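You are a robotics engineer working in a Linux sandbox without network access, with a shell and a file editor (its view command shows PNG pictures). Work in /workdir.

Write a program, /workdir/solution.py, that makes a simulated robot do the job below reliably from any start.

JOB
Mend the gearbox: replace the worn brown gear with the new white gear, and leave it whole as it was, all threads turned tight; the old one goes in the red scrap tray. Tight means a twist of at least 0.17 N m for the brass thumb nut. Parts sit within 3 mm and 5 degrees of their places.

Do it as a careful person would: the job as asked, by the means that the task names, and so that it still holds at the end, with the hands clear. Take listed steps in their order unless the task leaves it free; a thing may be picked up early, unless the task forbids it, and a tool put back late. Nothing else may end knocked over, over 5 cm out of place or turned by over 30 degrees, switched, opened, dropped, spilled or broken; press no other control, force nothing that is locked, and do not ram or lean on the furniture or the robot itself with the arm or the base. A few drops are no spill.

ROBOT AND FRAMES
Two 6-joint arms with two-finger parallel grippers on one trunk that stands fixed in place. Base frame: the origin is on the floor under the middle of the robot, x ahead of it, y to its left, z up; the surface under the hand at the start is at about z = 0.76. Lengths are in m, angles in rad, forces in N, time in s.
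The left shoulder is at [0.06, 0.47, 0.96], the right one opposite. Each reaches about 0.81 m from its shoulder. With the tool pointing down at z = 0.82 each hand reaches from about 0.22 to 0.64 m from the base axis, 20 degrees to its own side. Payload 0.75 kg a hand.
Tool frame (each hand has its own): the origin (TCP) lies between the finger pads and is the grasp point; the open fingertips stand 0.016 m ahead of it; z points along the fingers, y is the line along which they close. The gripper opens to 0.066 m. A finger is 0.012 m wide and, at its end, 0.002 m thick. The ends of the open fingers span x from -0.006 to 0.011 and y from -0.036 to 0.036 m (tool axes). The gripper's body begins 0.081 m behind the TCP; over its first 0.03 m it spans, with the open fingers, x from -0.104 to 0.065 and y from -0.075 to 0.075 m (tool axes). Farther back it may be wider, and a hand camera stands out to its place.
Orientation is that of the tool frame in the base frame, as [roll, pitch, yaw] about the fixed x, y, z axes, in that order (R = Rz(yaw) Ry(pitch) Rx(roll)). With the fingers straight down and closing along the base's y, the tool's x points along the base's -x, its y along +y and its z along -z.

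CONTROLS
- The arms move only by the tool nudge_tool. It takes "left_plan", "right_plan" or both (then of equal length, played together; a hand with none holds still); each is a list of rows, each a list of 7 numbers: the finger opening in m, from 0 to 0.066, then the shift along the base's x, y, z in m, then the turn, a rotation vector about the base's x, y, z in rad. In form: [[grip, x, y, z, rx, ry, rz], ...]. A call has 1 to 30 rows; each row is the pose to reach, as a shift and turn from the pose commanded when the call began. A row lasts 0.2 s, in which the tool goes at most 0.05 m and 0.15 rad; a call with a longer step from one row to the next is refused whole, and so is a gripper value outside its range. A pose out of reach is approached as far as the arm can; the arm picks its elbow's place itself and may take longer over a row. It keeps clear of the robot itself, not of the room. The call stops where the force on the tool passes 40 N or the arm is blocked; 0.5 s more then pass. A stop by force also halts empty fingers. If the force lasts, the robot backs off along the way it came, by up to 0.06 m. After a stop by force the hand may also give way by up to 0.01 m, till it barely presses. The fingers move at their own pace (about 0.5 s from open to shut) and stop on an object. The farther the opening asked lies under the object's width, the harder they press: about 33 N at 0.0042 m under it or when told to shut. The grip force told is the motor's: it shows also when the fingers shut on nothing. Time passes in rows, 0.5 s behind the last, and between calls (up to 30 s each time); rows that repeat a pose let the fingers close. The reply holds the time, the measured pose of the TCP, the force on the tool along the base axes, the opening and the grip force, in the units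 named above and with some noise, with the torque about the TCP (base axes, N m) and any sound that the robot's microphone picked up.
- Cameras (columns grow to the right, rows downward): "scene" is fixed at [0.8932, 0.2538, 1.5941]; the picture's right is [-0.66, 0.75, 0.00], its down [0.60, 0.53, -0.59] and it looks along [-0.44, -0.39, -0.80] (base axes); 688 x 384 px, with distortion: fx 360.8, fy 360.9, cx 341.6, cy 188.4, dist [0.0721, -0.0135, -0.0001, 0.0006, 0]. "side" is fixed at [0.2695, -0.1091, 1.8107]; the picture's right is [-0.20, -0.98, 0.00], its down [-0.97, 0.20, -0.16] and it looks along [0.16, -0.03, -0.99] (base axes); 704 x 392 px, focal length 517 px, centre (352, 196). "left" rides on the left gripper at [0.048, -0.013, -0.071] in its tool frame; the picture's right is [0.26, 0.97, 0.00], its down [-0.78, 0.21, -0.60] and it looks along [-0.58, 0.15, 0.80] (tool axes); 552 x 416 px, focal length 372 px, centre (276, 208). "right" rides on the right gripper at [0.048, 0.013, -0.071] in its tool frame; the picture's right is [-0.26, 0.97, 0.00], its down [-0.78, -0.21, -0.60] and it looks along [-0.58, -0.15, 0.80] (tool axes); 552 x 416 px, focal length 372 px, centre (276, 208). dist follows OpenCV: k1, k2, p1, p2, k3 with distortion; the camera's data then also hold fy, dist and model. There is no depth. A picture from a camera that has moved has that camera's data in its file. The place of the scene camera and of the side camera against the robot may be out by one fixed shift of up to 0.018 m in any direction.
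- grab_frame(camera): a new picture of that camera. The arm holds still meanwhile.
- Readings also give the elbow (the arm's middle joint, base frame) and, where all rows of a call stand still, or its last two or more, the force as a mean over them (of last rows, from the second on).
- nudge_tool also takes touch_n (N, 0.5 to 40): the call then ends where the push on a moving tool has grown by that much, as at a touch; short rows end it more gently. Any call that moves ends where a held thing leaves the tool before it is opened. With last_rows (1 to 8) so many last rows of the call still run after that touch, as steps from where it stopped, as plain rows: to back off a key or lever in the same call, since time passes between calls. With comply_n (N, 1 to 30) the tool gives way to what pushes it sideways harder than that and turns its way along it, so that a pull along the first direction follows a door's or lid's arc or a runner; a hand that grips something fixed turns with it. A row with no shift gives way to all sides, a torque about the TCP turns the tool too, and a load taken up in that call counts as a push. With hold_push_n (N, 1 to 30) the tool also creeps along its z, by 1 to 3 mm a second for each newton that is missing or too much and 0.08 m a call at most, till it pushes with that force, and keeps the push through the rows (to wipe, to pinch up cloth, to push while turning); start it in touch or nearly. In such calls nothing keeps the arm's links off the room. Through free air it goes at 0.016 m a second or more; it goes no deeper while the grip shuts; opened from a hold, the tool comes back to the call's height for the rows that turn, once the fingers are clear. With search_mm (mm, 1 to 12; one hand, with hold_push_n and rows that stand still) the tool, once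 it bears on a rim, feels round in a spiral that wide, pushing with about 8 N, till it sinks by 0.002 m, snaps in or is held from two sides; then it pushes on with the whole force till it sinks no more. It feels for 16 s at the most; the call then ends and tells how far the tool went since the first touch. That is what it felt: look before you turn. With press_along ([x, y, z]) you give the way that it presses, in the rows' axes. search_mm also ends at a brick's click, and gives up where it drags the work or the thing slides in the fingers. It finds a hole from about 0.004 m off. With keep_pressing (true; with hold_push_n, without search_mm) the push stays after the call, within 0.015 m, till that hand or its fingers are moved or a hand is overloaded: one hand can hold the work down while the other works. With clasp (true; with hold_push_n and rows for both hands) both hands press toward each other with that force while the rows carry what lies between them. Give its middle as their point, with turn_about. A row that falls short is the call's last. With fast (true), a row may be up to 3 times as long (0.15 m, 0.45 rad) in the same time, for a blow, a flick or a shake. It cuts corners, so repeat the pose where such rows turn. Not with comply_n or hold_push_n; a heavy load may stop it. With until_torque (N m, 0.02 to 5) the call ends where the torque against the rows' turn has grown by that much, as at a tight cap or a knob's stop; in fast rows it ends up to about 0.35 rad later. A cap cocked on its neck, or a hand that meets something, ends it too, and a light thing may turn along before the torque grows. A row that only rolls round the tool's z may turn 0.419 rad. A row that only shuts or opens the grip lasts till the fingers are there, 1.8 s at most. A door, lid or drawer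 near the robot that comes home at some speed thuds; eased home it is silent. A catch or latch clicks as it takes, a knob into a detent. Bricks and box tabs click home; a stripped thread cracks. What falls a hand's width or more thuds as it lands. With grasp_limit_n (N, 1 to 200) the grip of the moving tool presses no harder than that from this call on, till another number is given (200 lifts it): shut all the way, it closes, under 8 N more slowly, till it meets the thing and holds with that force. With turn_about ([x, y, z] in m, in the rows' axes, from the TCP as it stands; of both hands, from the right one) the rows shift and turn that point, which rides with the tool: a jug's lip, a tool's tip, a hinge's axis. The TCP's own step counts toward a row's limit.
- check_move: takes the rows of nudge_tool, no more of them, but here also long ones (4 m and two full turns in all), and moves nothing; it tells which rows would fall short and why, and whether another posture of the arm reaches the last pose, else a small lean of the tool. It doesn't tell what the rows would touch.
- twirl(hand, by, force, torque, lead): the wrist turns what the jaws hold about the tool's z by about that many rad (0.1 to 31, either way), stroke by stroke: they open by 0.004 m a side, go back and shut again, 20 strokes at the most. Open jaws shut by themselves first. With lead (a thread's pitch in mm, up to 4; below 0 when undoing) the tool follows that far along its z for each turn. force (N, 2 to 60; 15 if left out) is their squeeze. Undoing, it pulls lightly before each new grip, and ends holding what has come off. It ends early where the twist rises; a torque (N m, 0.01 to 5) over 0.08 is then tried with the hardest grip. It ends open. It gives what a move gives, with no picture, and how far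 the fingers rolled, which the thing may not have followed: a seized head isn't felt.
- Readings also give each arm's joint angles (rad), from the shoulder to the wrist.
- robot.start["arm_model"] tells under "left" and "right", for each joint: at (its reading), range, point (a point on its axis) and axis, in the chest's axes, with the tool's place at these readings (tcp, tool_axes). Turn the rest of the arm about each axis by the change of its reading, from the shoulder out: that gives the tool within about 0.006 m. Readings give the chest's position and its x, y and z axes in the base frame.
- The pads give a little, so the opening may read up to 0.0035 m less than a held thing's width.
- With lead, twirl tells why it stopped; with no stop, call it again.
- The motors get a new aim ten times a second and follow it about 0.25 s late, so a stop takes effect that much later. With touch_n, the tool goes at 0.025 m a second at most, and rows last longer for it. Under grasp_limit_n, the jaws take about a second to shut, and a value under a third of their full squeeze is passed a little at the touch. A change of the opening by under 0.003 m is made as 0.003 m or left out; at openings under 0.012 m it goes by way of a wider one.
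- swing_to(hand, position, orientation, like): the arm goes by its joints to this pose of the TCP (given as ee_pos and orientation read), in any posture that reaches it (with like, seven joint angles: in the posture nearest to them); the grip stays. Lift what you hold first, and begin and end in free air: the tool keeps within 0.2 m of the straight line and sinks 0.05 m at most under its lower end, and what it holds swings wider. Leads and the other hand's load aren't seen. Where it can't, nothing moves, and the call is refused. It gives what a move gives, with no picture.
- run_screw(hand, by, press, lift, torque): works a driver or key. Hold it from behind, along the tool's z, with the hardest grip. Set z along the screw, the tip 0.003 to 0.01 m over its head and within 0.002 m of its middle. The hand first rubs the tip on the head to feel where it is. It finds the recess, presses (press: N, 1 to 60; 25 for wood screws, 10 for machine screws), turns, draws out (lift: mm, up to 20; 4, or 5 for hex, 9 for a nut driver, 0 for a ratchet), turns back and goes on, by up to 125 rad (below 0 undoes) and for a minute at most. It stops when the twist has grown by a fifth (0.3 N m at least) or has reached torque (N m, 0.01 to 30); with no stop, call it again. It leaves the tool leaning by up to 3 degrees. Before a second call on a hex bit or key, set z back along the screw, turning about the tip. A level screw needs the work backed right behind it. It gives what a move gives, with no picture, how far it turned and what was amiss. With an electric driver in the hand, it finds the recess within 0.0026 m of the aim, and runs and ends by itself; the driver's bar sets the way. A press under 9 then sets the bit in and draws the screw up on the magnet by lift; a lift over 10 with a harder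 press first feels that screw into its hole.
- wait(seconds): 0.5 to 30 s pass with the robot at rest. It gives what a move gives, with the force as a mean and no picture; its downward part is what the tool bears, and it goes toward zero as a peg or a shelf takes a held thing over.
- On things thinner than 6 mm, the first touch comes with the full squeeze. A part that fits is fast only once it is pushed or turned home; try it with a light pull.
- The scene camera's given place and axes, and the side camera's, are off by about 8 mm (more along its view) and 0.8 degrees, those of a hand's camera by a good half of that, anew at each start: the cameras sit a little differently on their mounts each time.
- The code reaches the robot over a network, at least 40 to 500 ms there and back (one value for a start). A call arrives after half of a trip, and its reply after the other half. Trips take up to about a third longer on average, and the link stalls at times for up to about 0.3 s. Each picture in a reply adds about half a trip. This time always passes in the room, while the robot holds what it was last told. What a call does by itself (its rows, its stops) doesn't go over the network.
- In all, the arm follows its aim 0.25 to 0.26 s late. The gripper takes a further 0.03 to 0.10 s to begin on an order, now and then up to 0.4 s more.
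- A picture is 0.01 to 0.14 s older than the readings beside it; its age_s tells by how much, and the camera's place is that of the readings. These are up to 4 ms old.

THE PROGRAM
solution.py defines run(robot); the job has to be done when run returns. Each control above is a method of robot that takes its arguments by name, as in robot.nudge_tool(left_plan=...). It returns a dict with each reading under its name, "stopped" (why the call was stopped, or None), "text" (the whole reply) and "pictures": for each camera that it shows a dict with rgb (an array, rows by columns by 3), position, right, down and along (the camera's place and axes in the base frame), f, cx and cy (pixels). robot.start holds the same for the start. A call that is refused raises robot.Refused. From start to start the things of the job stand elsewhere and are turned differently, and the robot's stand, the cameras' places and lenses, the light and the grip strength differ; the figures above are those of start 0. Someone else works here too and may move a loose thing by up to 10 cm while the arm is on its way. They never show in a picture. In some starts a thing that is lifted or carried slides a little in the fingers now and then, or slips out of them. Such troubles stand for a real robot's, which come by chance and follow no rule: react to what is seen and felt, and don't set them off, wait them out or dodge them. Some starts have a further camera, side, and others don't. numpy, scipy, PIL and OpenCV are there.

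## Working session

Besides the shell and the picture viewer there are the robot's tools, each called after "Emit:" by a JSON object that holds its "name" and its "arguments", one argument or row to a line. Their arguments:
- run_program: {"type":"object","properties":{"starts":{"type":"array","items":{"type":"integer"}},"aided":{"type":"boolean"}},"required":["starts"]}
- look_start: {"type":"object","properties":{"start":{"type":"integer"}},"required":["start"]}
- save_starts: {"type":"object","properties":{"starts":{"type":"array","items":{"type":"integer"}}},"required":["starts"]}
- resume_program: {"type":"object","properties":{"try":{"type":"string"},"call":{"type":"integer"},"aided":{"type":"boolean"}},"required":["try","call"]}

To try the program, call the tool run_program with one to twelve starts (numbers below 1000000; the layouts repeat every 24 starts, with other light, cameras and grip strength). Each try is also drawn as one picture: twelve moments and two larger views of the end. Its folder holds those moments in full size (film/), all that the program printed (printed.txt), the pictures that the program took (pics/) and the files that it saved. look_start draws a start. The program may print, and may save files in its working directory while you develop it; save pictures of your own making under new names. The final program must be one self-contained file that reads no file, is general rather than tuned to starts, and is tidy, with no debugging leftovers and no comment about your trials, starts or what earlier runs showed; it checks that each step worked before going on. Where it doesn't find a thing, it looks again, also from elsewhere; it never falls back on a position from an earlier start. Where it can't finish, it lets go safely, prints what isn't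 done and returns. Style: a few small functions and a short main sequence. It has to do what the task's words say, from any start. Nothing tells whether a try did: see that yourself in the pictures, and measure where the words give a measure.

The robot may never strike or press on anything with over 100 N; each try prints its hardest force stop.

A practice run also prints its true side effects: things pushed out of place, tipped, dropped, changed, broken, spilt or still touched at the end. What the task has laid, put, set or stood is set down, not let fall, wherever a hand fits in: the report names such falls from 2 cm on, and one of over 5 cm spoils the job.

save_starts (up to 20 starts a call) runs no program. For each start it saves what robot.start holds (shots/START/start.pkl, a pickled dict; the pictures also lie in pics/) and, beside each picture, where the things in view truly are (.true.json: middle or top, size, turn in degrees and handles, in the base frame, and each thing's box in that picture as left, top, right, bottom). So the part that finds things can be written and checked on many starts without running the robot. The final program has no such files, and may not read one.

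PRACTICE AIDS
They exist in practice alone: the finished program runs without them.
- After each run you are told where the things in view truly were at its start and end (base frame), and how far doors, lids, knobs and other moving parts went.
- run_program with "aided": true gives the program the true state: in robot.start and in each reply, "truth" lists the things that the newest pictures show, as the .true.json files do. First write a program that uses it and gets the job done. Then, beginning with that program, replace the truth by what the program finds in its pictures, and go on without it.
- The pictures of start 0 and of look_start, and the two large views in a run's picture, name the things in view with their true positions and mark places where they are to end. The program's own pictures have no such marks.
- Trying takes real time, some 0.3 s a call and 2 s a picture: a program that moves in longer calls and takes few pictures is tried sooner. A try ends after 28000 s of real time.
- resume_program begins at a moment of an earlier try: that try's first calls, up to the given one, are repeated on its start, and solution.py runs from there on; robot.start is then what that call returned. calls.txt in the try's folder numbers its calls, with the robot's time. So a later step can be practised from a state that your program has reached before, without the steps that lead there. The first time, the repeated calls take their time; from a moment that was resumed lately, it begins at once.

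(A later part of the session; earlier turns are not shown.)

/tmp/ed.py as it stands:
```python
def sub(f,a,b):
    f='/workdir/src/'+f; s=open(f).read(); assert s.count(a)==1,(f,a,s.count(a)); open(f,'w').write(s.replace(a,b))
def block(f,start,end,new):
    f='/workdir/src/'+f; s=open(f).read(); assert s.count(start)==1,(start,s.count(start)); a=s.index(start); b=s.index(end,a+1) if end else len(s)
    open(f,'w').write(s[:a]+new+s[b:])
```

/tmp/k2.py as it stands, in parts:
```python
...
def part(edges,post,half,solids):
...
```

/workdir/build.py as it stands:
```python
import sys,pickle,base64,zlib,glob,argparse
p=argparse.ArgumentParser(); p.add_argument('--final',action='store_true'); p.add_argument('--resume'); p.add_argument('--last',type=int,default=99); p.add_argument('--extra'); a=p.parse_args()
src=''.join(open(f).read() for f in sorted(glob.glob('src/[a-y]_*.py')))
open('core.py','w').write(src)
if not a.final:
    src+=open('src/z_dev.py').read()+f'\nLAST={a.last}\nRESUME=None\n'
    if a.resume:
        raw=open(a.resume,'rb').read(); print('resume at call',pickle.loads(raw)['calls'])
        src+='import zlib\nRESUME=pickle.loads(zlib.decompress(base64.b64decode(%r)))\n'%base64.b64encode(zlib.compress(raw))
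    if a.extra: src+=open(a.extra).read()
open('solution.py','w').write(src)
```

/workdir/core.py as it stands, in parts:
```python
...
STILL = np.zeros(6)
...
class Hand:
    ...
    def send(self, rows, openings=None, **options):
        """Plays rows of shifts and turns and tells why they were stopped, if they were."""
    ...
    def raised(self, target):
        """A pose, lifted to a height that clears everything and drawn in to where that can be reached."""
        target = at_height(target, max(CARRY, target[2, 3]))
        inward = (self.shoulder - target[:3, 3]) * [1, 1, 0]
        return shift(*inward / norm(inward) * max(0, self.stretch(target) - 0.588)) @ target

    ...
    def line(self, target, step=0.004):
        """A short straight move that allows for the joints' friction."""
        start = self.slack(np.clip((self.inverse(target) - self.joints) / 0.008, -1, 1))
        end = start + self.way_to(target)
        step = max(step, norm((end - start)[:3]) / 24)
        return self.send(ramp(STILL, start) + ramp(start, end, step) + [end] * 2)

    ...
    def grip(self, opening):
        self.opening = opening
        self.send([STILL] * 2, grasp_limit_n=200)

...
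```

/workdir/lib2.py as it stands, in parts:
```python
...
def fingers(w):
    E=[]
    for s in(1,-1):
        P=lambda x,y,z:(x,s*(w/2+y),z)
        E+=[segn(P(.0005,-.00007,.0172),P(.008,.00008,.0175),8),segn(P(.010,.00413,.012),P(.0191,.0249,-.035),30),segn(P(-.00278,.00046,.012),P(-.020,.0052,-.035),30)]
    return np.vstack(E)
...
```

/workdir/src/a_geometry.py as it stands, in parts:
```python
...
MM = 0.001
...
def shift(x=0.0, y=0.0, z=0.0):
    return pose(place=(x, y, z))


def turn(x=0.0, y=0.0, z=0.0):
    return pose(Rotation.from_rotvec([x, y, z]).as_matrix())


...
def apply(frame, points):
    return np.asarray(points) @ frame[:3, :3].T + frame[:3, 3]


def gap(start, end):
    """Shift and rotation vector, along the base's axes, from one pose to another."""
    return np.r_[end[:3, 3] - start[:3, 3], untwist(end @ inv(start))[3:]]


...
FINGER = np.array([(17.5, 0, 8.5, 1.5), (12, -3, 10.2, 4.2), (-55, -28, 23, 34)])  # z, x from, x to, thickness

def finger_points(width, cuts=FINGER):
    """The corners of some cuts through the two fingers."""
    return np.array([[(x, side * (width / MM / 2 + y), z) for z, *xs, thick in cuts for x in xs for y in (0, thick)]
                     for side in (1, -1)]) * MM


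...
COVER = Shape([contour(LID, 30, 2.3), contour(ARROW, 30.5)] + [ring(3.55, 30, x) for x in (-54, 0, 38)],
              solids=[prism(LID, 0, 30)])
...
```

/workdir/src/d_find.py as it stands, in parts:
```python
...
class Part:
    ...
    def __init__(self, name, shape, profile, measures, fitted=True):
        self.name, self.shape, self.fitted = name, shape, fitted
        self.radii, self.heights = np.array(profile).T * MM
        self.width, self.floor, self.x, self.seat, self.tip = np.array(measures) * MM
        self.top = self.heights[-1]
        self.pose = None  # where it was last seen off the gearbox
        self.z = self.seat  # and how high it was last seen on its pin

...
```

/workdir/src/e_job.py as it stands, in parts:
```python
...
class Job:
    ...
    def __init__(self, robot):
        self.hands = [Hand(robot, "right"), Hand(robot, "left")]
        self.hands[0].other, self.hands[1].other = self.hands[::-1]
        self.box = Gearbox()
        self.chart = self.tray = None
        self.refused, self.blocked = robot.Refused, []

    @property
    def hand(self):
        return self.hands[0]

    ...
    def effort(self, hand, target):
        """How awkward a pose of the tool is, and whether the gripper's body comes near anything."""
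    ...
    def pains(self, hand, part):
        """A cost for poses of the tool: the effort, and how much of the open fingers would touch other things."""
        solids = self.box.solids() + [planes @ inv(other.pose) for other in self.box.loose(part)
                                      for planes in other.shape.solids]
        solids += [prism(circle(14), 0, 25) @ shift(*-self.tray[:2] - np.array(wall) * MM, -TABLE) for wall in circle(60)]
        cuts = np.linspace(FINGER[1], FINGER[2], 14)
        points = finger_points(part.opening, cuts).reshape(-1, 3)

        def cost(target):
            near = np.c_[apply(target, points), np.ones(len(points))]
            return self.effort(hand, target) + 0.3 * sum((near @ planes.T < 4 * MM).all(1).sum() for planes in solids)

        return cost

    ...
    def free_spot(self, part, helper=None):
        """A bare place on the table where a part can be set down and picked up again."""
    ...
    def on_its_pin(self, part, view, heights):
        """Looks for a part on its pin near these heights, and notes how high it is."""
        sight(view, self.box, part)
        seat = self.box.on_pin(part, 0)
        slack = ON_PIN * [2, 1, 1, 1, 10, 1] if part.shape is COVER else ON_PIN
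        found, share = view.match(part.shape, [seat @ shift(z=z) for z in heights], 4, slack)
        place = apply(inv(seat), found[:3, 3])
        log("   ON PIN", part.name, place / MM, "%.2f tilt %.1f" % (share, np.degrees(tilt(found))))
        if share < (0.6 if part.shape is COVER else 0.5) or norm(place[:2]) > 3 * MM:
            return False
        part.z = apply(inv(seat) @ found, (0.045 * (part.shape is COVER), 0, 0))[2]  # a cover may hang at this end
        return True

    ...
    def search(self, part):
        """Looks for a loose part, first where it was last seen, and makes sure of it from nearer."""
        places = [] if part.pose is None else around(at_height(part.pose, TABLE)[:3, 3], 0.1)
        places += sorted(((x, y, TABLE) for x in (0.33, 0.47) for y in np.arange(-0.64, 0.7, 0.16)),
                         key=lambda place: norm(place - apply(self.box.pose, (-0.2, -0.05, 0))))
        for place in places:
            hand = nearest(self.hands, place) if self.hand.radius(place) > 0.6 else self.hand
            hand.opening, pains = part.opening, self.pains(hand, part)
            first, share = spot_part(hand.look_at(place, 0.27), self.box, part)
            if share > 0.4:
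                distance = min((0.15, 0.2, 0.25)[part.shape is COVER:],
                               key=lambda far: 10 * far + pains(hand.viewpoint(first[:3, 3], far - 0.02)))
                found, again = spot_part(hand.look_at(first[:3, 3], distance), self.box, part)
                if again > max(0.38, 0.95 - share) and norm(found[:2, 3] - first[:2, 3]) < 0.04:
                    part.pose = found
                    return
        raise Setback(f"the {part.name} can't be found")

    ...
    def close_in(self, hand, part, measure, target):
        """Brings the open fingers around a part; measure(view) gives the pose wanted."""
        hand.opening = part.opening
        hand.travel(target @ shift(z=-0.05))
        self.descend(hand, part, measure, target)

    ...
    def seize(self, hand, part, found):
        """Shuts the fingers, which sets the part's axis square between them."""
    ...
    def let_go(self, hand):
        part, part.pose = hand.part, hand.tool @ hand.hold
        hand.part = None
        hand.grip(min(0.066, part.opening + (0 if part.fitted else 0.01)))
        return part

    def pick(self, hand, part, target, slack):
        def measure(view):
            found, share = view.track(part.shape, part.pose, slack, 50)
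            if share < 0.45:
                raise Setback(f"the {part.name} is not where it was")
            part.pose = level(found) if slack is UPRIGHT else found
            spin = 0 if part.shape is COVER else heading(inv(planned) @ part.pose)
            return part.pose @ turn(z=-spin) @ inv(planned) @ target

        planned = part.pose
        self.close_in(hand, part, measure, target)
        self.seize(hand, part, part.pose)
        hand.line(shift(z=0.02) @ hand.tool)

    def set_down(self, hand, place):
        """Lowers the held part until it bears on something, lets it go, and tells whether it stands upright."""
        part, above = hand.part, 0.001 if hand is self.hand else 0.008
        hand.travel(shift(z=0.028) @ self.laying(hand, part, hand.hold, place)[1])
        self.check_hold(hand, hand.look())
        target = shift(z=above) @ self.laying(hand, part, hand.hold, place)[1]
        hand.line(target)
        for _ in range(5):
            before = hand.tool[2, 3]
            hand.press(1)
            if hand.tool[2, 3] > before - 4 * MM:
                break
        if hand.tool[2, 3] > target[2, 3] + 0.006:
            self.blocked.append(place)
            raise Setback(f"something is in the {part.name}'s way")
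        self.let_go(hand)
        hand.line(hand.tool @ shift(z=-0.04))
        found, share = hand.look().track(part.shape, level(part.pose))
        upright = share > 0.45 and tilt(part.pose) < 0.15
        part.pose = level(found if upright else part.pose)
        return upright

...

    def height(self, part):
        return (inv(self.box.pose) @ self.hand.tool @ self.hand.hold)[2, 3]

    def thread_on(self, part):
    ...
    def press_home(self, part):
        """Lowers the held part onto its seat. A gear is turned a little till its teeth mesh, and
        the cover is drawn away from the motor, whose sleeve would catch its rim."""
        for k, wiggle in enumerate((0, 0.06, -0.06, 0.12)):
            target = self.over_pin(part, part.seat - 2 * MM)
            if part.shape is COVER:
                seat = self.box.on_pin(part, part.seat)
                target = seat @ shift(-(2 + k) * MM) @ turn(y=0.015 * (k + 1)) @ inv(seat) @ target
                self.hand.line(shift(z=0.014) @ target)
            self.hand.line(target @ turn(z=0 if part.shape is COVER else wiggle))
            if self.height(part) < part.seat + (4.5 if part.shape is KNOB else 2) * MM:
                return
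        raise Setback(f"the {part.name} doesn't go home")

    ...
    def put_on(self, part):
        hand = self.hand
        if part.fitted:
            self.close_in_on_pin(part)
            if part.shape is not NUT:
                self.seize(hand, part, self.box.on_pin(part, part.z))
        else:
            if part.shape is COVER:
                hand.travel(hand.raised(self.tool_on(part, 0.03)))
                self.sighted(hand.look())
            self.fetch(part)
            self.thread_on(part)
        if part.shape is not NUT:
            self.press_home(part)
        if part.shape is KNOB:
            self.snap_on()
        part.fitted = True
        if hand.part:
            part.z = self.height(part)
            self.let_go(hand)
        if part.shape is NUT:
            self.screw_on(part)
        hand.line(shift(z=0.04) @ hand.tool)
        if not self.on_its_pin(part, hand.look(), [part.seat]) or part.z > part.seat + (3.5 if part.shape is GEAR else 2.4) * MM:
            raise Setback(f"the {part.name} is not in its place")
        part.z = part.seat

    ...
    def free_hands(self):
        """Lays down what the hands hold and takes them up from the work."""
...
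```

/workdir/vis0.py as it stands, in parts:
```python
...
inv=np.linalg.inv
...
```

```bash
cd /workdir; for s in 24 28 34; do echo == $s; n=$(grep -n "STEP 5" runs/027_start$s/log.txt | cut -d: -f1); sed -n "$n,$((n+22))p" runs/027_start$s/log.txt | cut -c1-150 | grep -v track; done
```

```text
== 24
[261 p67 t458] STEP 5 take_off cover real 682 cpu 36
[266 p69 t467]     settle miss [-0.8 -1.5 -0.5] r G [13.  -1.1 22.3] z[-6.2  0.1] F[-5.5 -3.3  1.2] w65.9
[268 p70 t470]     line miss [-2.4 -3.3 -3.6] r G [12.  -3.  -2.8] z[-5.9 -0.9] F[-7.7 -5.7  1.2] w65.9
[269 p70 t472]     line miss [ 1.3  1.1 -0.1] r G [8.5 1.5 0.8] z[-6.4  0.2] F[ 2.3  0.2 -1.9] w65.9
[270 p70 t473]     grip r G [7.4 0.7 0.8] z[-6.5  0.2] F[10.3  6.9  0.1] w55.3 ff 33.3
[271 p71 t473]       fit COVER 0.74 at [ 519.  -129.2  813.7] tilt 0.3 yaw -78.8
[271 p71 t473]     hold [ 3.74 -0.12 29.96] tilt [-6.43  0.07]
[272 p71 t477]       STOP stopped in row 13 (right hand): the held thing left the tool; the commanded pose is now the measured one
[272 p71 t477] Setback: the cover slipped out of the fingers
[273 p71 t478]     grip r G [ 4.8  8.1 54.8] z[-7.   1.1] F[6.8 3.9 1.6] w65.9 ff 0.0
[274 p71 t479]     grip r G [ 4.8  8.  54.7] z[-7.   1.1] F[5.1 3.7 1.1] w65.9 ff 0.0
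[275 p71 t482]     line miss [1.4 1.2 1.5] r G [ 3.9  9.6 96.2] z[-7.1  1.1] F[-15.9 -10.8  -4.4] w65.9
[279 p73 t488]       match box 0.24 at [ 521.5 -117.7  857.8] tilt 0.3 yaw -88.4
[279 p73 t488]       match box 0.41 at [ 525.6 -114.1  841.1] tilt 1.0 yaw -82.5
[279 p73 t488]       match box 0.26 at [475.3 -66.4 832. ] tilt 4.6 yaw -73.5
[279 p73 t488]       match box 0.22 at [ 508.2 -206.3  871.9] tilt 2.1 yaw 1.7
[279 p73 t488]       match box 0.29 at [ 514.5 -234.2  862.4] tilt 1.1 yaw 8.1
[279 p73 t488]       match box 0.26 at [ 513.6 -238.8  866.4] tilt 1.6 yaw 14.7
[279 p73 t488]       match box 0.33 at [ 537.1 -222.1  839.8] tilt 2.7 yaw 90.6
== 28
[232 p61 t475] STEP 5 take_off cover real 690 cpu 35
[237 p63 t486]     settle miss [-1.8  3.5 -0.3] l G [ 4.4 -1.6 21.7] z[ 0. -0.] F[-2.7  1.8  2.3] w66.0
[239 p64 t489]     settle miss [-1.1 -0.9  2.5] l G [ 8.8 -1.2 24.5] z[0.1 0.3] F[ 0.5 -0.2  3. ] w66.0
[241 p65 t493]     line miss [-1.  -0.6 -0.5] l G [ 8.5 -1.  -0.5] z[-0.1  0. ] F[-0.2 -0.7  3.2] w66.0
[242 p65 t494]     grip l G [ 8.3 -0.9 -0.7] z[-0.2  0.1] F[ 1.8 -0.8  3.6] w55.1 ff 33.1
[243 p66 t494]       fit COVER 0.75 at [457.7 142.2 812.2] tilt 0.5 yaw -86.9
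[243 p66 t494]     hold [ 1.25  0.33 28.75] tilt [-0.15 -0.27]
[244 p66 t500]     line miss [ 4.6 -1.6 -1.1] l G [10.9  4.3 65.7] z[ 0.5 -0. ] F[-0.1 -1.6 -5.8] w55.1
[244 p66 t500]   spot cover [356. 616. 760.]
[246 p67 t505]       fit COVER 0.81 at [363.1 611.1 812.1] tilt 2.5 yaw 29.5
[246 p67 t505]     hold [ 0.89  0.15 28.98] tilt [ 0.02 -0.29]
[247 p67 t510]     line miss [-2.1  1.3  0.1] l W [354.7 617.8 790.1] z[0.2 0.1] F[1.4 0.1 2.3] w55.1
[248 p67 t511]     send {'hold_push_n': 1, 'press_along': [0, 0, -1]} l W [354.4 617.3 788.9] z[0.2 0.1] F[ 1.  -0.8  2.4] w55.1 M[0.   0.08 0.03] q6 
[249 p67 t513]     grip l W [354.2 617.3 788.6] z[0.3 0. ] F[ 0.4 -0.1  3.7] w66.0 ff 0.0
[250 p67 t516]     line miss [ 3.9  2.2 -0.1] l W [357.9 619.5 828.6] z[0.5 0.1] F[-1.1 -0.1 -6. ] w66.0
[251 p68 t516] STEP 6 take_off collar real 739 cpu 36
== 34
[252 p68 t455] STEP 5 take_off cover real 719 cpu 50
[257 p70 t464]     settle miss [ 0.6 -2.3 -1.7] r G [10.3  0.4 20.3] z[ 0.3 -0.1] F[-1.5 -2.3  2.6] w66.0
[259 p71 t467]     settle miss [ 1.3 -0.3  0.7] r G [ 8.4  1.2 22.7] z[0.  0.2] F[1.8 1.2 3.4] w66.0
[261 p72 t470]     line miss [ 0.9 -0.2  0.7] r G [8.3 0.8 0.7] z[0.  0.1] F[1.4 0.2 3.8] w66.0
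[262 p72 t471]     grip r G [8.3 0.8 0.3] z[0.  0.1] F[8.  5.2 8.4] w55.2 ff 33.0
[263 p73 t471]       fit COVER 0.76 at [ 466.1 -156.2  811.5] tilt 0.3 yaw -84.6
[263 p73 t471]     hold [ 0.08 -0.05 30.36] tilt [0.23 0.06]
[264 p73 t475]       STOP stopped in row 14 (right hand): the held thing left the tool; the commanded pose is now the measured one
[264 p73 t475] Setback: the cover slipped out of the fingers
[265 p73 t476]     grip r G [ 4.4  7.6 57. ] z[-0.6  1.1] F[-3.  -3.2 -1.2] w66.0 ff 0.1
[266 p73 t477]     grip r G [ 4.4  7.6 57. ] z[-0.6  1.1] F[-4.6 -2.7 -1.1] w66.0 ff 0.1
[267 p73 t481]     line miss [ 1.6  1.1 -0.6] r G [ 3.5  9.3 96.4] z[-0.5  0.9] F[ 0.4 -0.9 -5.1] w66.0
[271 p75 t486]       match box 0.37 at [ 469.6 -148.4  868.1] tilt 2.1 yaw -91.5
[271 p75 t486]       match box 0.37 at [ 469.9 -192.5  838.6] tilt 2.3 yaw -84.6
[271 p75 t486]       match box 0.30 at [ 457.6 -155.   843.5] tilt 5.3 yaw -82.9
[271 p75 t486]       match box 0.33 at [ 420.3 -203.6  877.8] tilt 2.1 yaw -1.2
[271 p75 t486]       match box 0.26 at [ 453.9 -265.8  855.3] tilt 4.3 yaw 6.4
[271 p75 t486]       match box 0.25 at [ 457.5 -273.7  851.4] tilt 3.2 yaw 14.9
```

```bash
cd /workdir; cp -r src old/src_027; cat > /tmp/e1.py <<'E'
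import sys; sys.path.insert(0,'/tmp')
from ed import *
sub('e_job.py',"max(0.38, 0.95 - share)","max(0.38, 0.88 - share)")
sub('e_job.py','''    def height(self, part):
        return (inv(self.box.pose) @ self.hand.tool @ self.hand.hold)[2, 3]
''','''    def height(self, part):
        return apply(inv(self.box.pose) @ self.hand.tool @ self.hand.hold, part.foot)[2]
''')
sub('e_job.py','''apply(inv(seat) @ found, (0.045 * (part.shape is COVER), 0, 0))[2]  # a cover may hang at this end''','''apply(inv(seat) @ found, part.foot)[2]''')
sub('d_find.py','''        self.top = self.heights[-1]
''','''        self.top = self.heights[-1]
        self.foot = (0.045 * (shape is COVER), 0, 0)  # where its height is taken; the cover may hang at this end
''')
sub('e_job.py',"turn(y=0.015 * (k + 1))","turn(y=0.015 * (1 + k % 2))")
sub('e_job.py','''        cuts = np.linspace(FINGER[1], FINGER[2], 14)
        points = finger_points(part.opening, cuts).reshape(-1, 3)

        def cost(target):
            near = np.c_[apply(target, points), np.ones(len(points))]
            return self.effort(hand, target) + 0.3 * sum((near @ planes.T < 4 * MM).all(1).sum() for planes in solids)
''','''        points = finger_points(part.opening, np.linspace(FINGER[1], FINGER[2], 14), 5).reshape(-1, 3)

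        def cost(target):
            near = np.c_[apply(target, points), np.ones(len(points))]
            touches = sum((near @ planes.T < 4 * MM).all(1).sum() for planes in solids)
            failures = sum(norm(gap(target, tried) / ([0.03] * 3 + [0.3] * 3)) < 1 for tried in self.tried)
            return self.effort(hand, target) + 0.5 * np.sqrt(touches) + 0.08 * touches + 2 * failures
''')
sub('a_geometry.py','''def finger_points(width, cuts=FINGER):
    """The corners of some cuts through the two fingers."""
    return np.array([[(x, side * (width / MM / 2 + y), z) for z, *xs, thick in cuts for x in xs for y in (0, thick)]
                     for side in (1, -1)]) * MM
''','''def finger_points(width, cuts=FINGER, count=2):
    """Points on the inner and outer edges of some cuts through the two fingers."""
    return np.array([[(x, side * (width / MM / 2 + y), z) for z, x0, x1, thick in cuts
                      for x in np.linspace(x0, x1, count) for y in (0, thick)] for side in (1, -1)]) * MM
''')
sub('e_job.py','''        self.refused, self.blocked = robot.Refused, []
''','''        self.refused = robot.Refused
        self.blocked, self.tried = [], []  # places where nothing could be set down, and grips that failed
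''')
sub('e_job.py','''        planned = part.pose
        self.close_in(hand, part, measure, target)
        self.seize(hand, part, part.pose)
''','''        planned = part.pose
        self.tried.append(target)
        self.close_in(hand, part, measure, target)
        self.seize(hand, part, part.pose)
        self.tried.pop()
''')
sub('e_job.py','''                hand.line(shift(z=0.04) @ hand.tool)

    def attempt''','''                hand.line(hand.tool @ shift(z=-0.04))

    def attempt''')
E
python /tmp/e1.py && python build.py && python -c "import core" && n=$(grep -n "ran into" runs/027_start27/log.txt | head -1 | cut -d: -f1); sed -n "$((n-12)),$((n+40))p" runs/027_start27/log.txt | cut -c1-170 | grep -v "^ "
```

```text
[508 p159 t1073]     settle miss [ 4.  -0.6  3.5] l G [-19.6  17.9  -3.5] z[26.3 -1.1] F[10.7 -9.9  5.2] w65.6
[509 p160 t1073]       track COVER 0.60 at [476.9 -48.6 783.2] tilt 2.5 yaw 97.4
[510 p160 t1076]     settle miss [-3.8  1.2 -4.5] l G [-22.2  10.6 -11.6] z[25.1 -2. ] F[-0.9  1.6  2.6] w65.9
[511 p161 t1076]       track COVER 0.62 at [476.6 -48.7 781.7] tilt 2.6 yaw 97.3
[512 p161 t1080]     settle miss [ 0.4 -0.4  2. ] l G [-19.6  14.6  -6.5] z[25.8 -2.1] F[ 0.  -0.4  2.6] w65.9
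[513 p162 t1080]       track COVER 0.62 at [476.4 -49.7 781. ] tilt 2.4 yaw 97.2
[514 p162 t1084]     line miss [-0.7 -1.3 -0.9] l G [ -8.1  12.3 -29.7] z[25.4 -1.9] F[-11.3  13.7   2.1] w65.9
[515 p162 t1085]     grip l G [ -7.9  11.6 -29.8] z[25.4 -2.1] F[-5.   6.5  3.5] w55.9 ff 32.8
[516 p163 t1085]       fit COVER 0.63 at [474.8 -51.4 787. ] tilt 2.8 yaw 97.2
[516 p163 t1085]     hold [ 5.95 -0.47 25.06] tilt [-24.82   0.31]
[517 p163 t1088]     line miss [-2.7 -1.5 -9.9] l G [ -6.7   8.7 -19.7] z[24.6 -1.8] F[-20.3  19.  -18.1] w55.9
[518 p163 t1090]       STOP stopped in row 3 (left hand): the force on the tool passed its limit at 40 N (the readings are from after the stop); the commanded pose is now
[518 p163 t1090] Setback: the left hand ran into something
[519 p163 t1092]     line miss [ -0.6  -1.  -10.6] l G [-11.8   2.7 -18.8] z[22.3 -3.3] F[-21.6  19.6 -17. ] w55.9
[520 p163 t1094]       STOP stopped in row 4 (left hand): the force on the tool passed its limit at 40 N (the readings are from after the stop); the commanded pose is now
[520 p163 t1094] Setback: the left hand ran into something
[521 p163 t1096]     line miss [ -2.6   1.6 -16.7] l G [-15.6   0.1 -24.5] z[20.8 -3.6] F[-16.   14.1 -17.9] w55.9
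[522 p163 t1098]       STOP stopped in row 4 (left hand): the force on the tool passed its limit at 40 N (the readings are from after the stop); the commanded pose is now
[522 p163 t1098] Setback: the left hand ran into something
[523 p163 t1100]     line miss [ -2.2   0.4 -13.7] l G [-17.   -2.6 -20.7] z[20.1 -3.9] F[-19.6  19.1 -18.3] w55.9
[524 p163 t1102]       STOP stopped in row 4 (left hand): the force on the tool passed its limit at 40 N (the readings are from after the stop); the commanded pose is now
[524 p163 t1102] Setback: the left hand ran into something
[525 p163 t1104]     line miss [ -2.3   1.9 -15.1] l G [-20.5  -4.7 -21.7] z[18.6 -4.2] F[-17.9  17.8 -16.8] w55.9
[526 p163 t1106]       STOP stopped in row 4 (left hand): the force on the tool passed its limit at 40 N (the readings are from after the stop); the commanded pose is now
[526 p163 t1106] Setback: the left hand ran into something
[526 p163 t1106] Traceback (most recent call last):
<run_path>.Unfinished: the left hand ran into something

[526 p163 t1106] FAILED in step 10 Unfinished('the left hand ran into something')
[527 p163 t1108]     line miss [ -1.4   0.2 -12.9] l G [-21.8  -6.4 -18.9] z[17.9 -4.4] F[-20.3  19.7 -18.7] w55.9
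[528 p163 t1110]       STOP stopped in row 4 (left hand): the force on the tool passed its limit at 40 N (the readings are from after the stop); the commanded pose is now
[528 p163 t1110] Setback: the left hand ran into something
[529 p163 t1111]       STOP stopped in row 3 (left hand): the force on the tool passed its limit at 40 N (the readings are from after the stop); the commanded pose is now
[529 p163 t1111] Setback: the left hand ran into something
```

```bash
cd /workdir; cat > /tmp/e2.py <<'E'
import sys; sys.path.insert(0,'/tmp')
from ed import *
block('e_job.py','''    def free_hands(self):''','''    def attempt(self''','''    def free_hands(self):
        """Lays down what the hands hold and takes them up from the work."""
        for hand in self.hands:
            if hand.part:
                try:
                    hand.send([STILL])
                    hand.line(shift(z=0.02) @ hand.tool)
                    hand.line(hand.raised(hand.tool))
                except Setback:  # it has slipped out, or is caught on something
                    self.let_go(hand)
            if hand.part:
                hand.part.fitted = False
                self.set_down(hand, self.free_spot(hand.part, None if hand is self.hand else hand))
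            elif not hand.resting:
                hand.grip(min(0.066, max(0.036, hand.width + 0.01)))
                hand.line(hand.tool @ shift(z=-0.04))

''')
E
python /tmp/e2.py && python build.py && python -c "import core"
```

```text
(no output)
```

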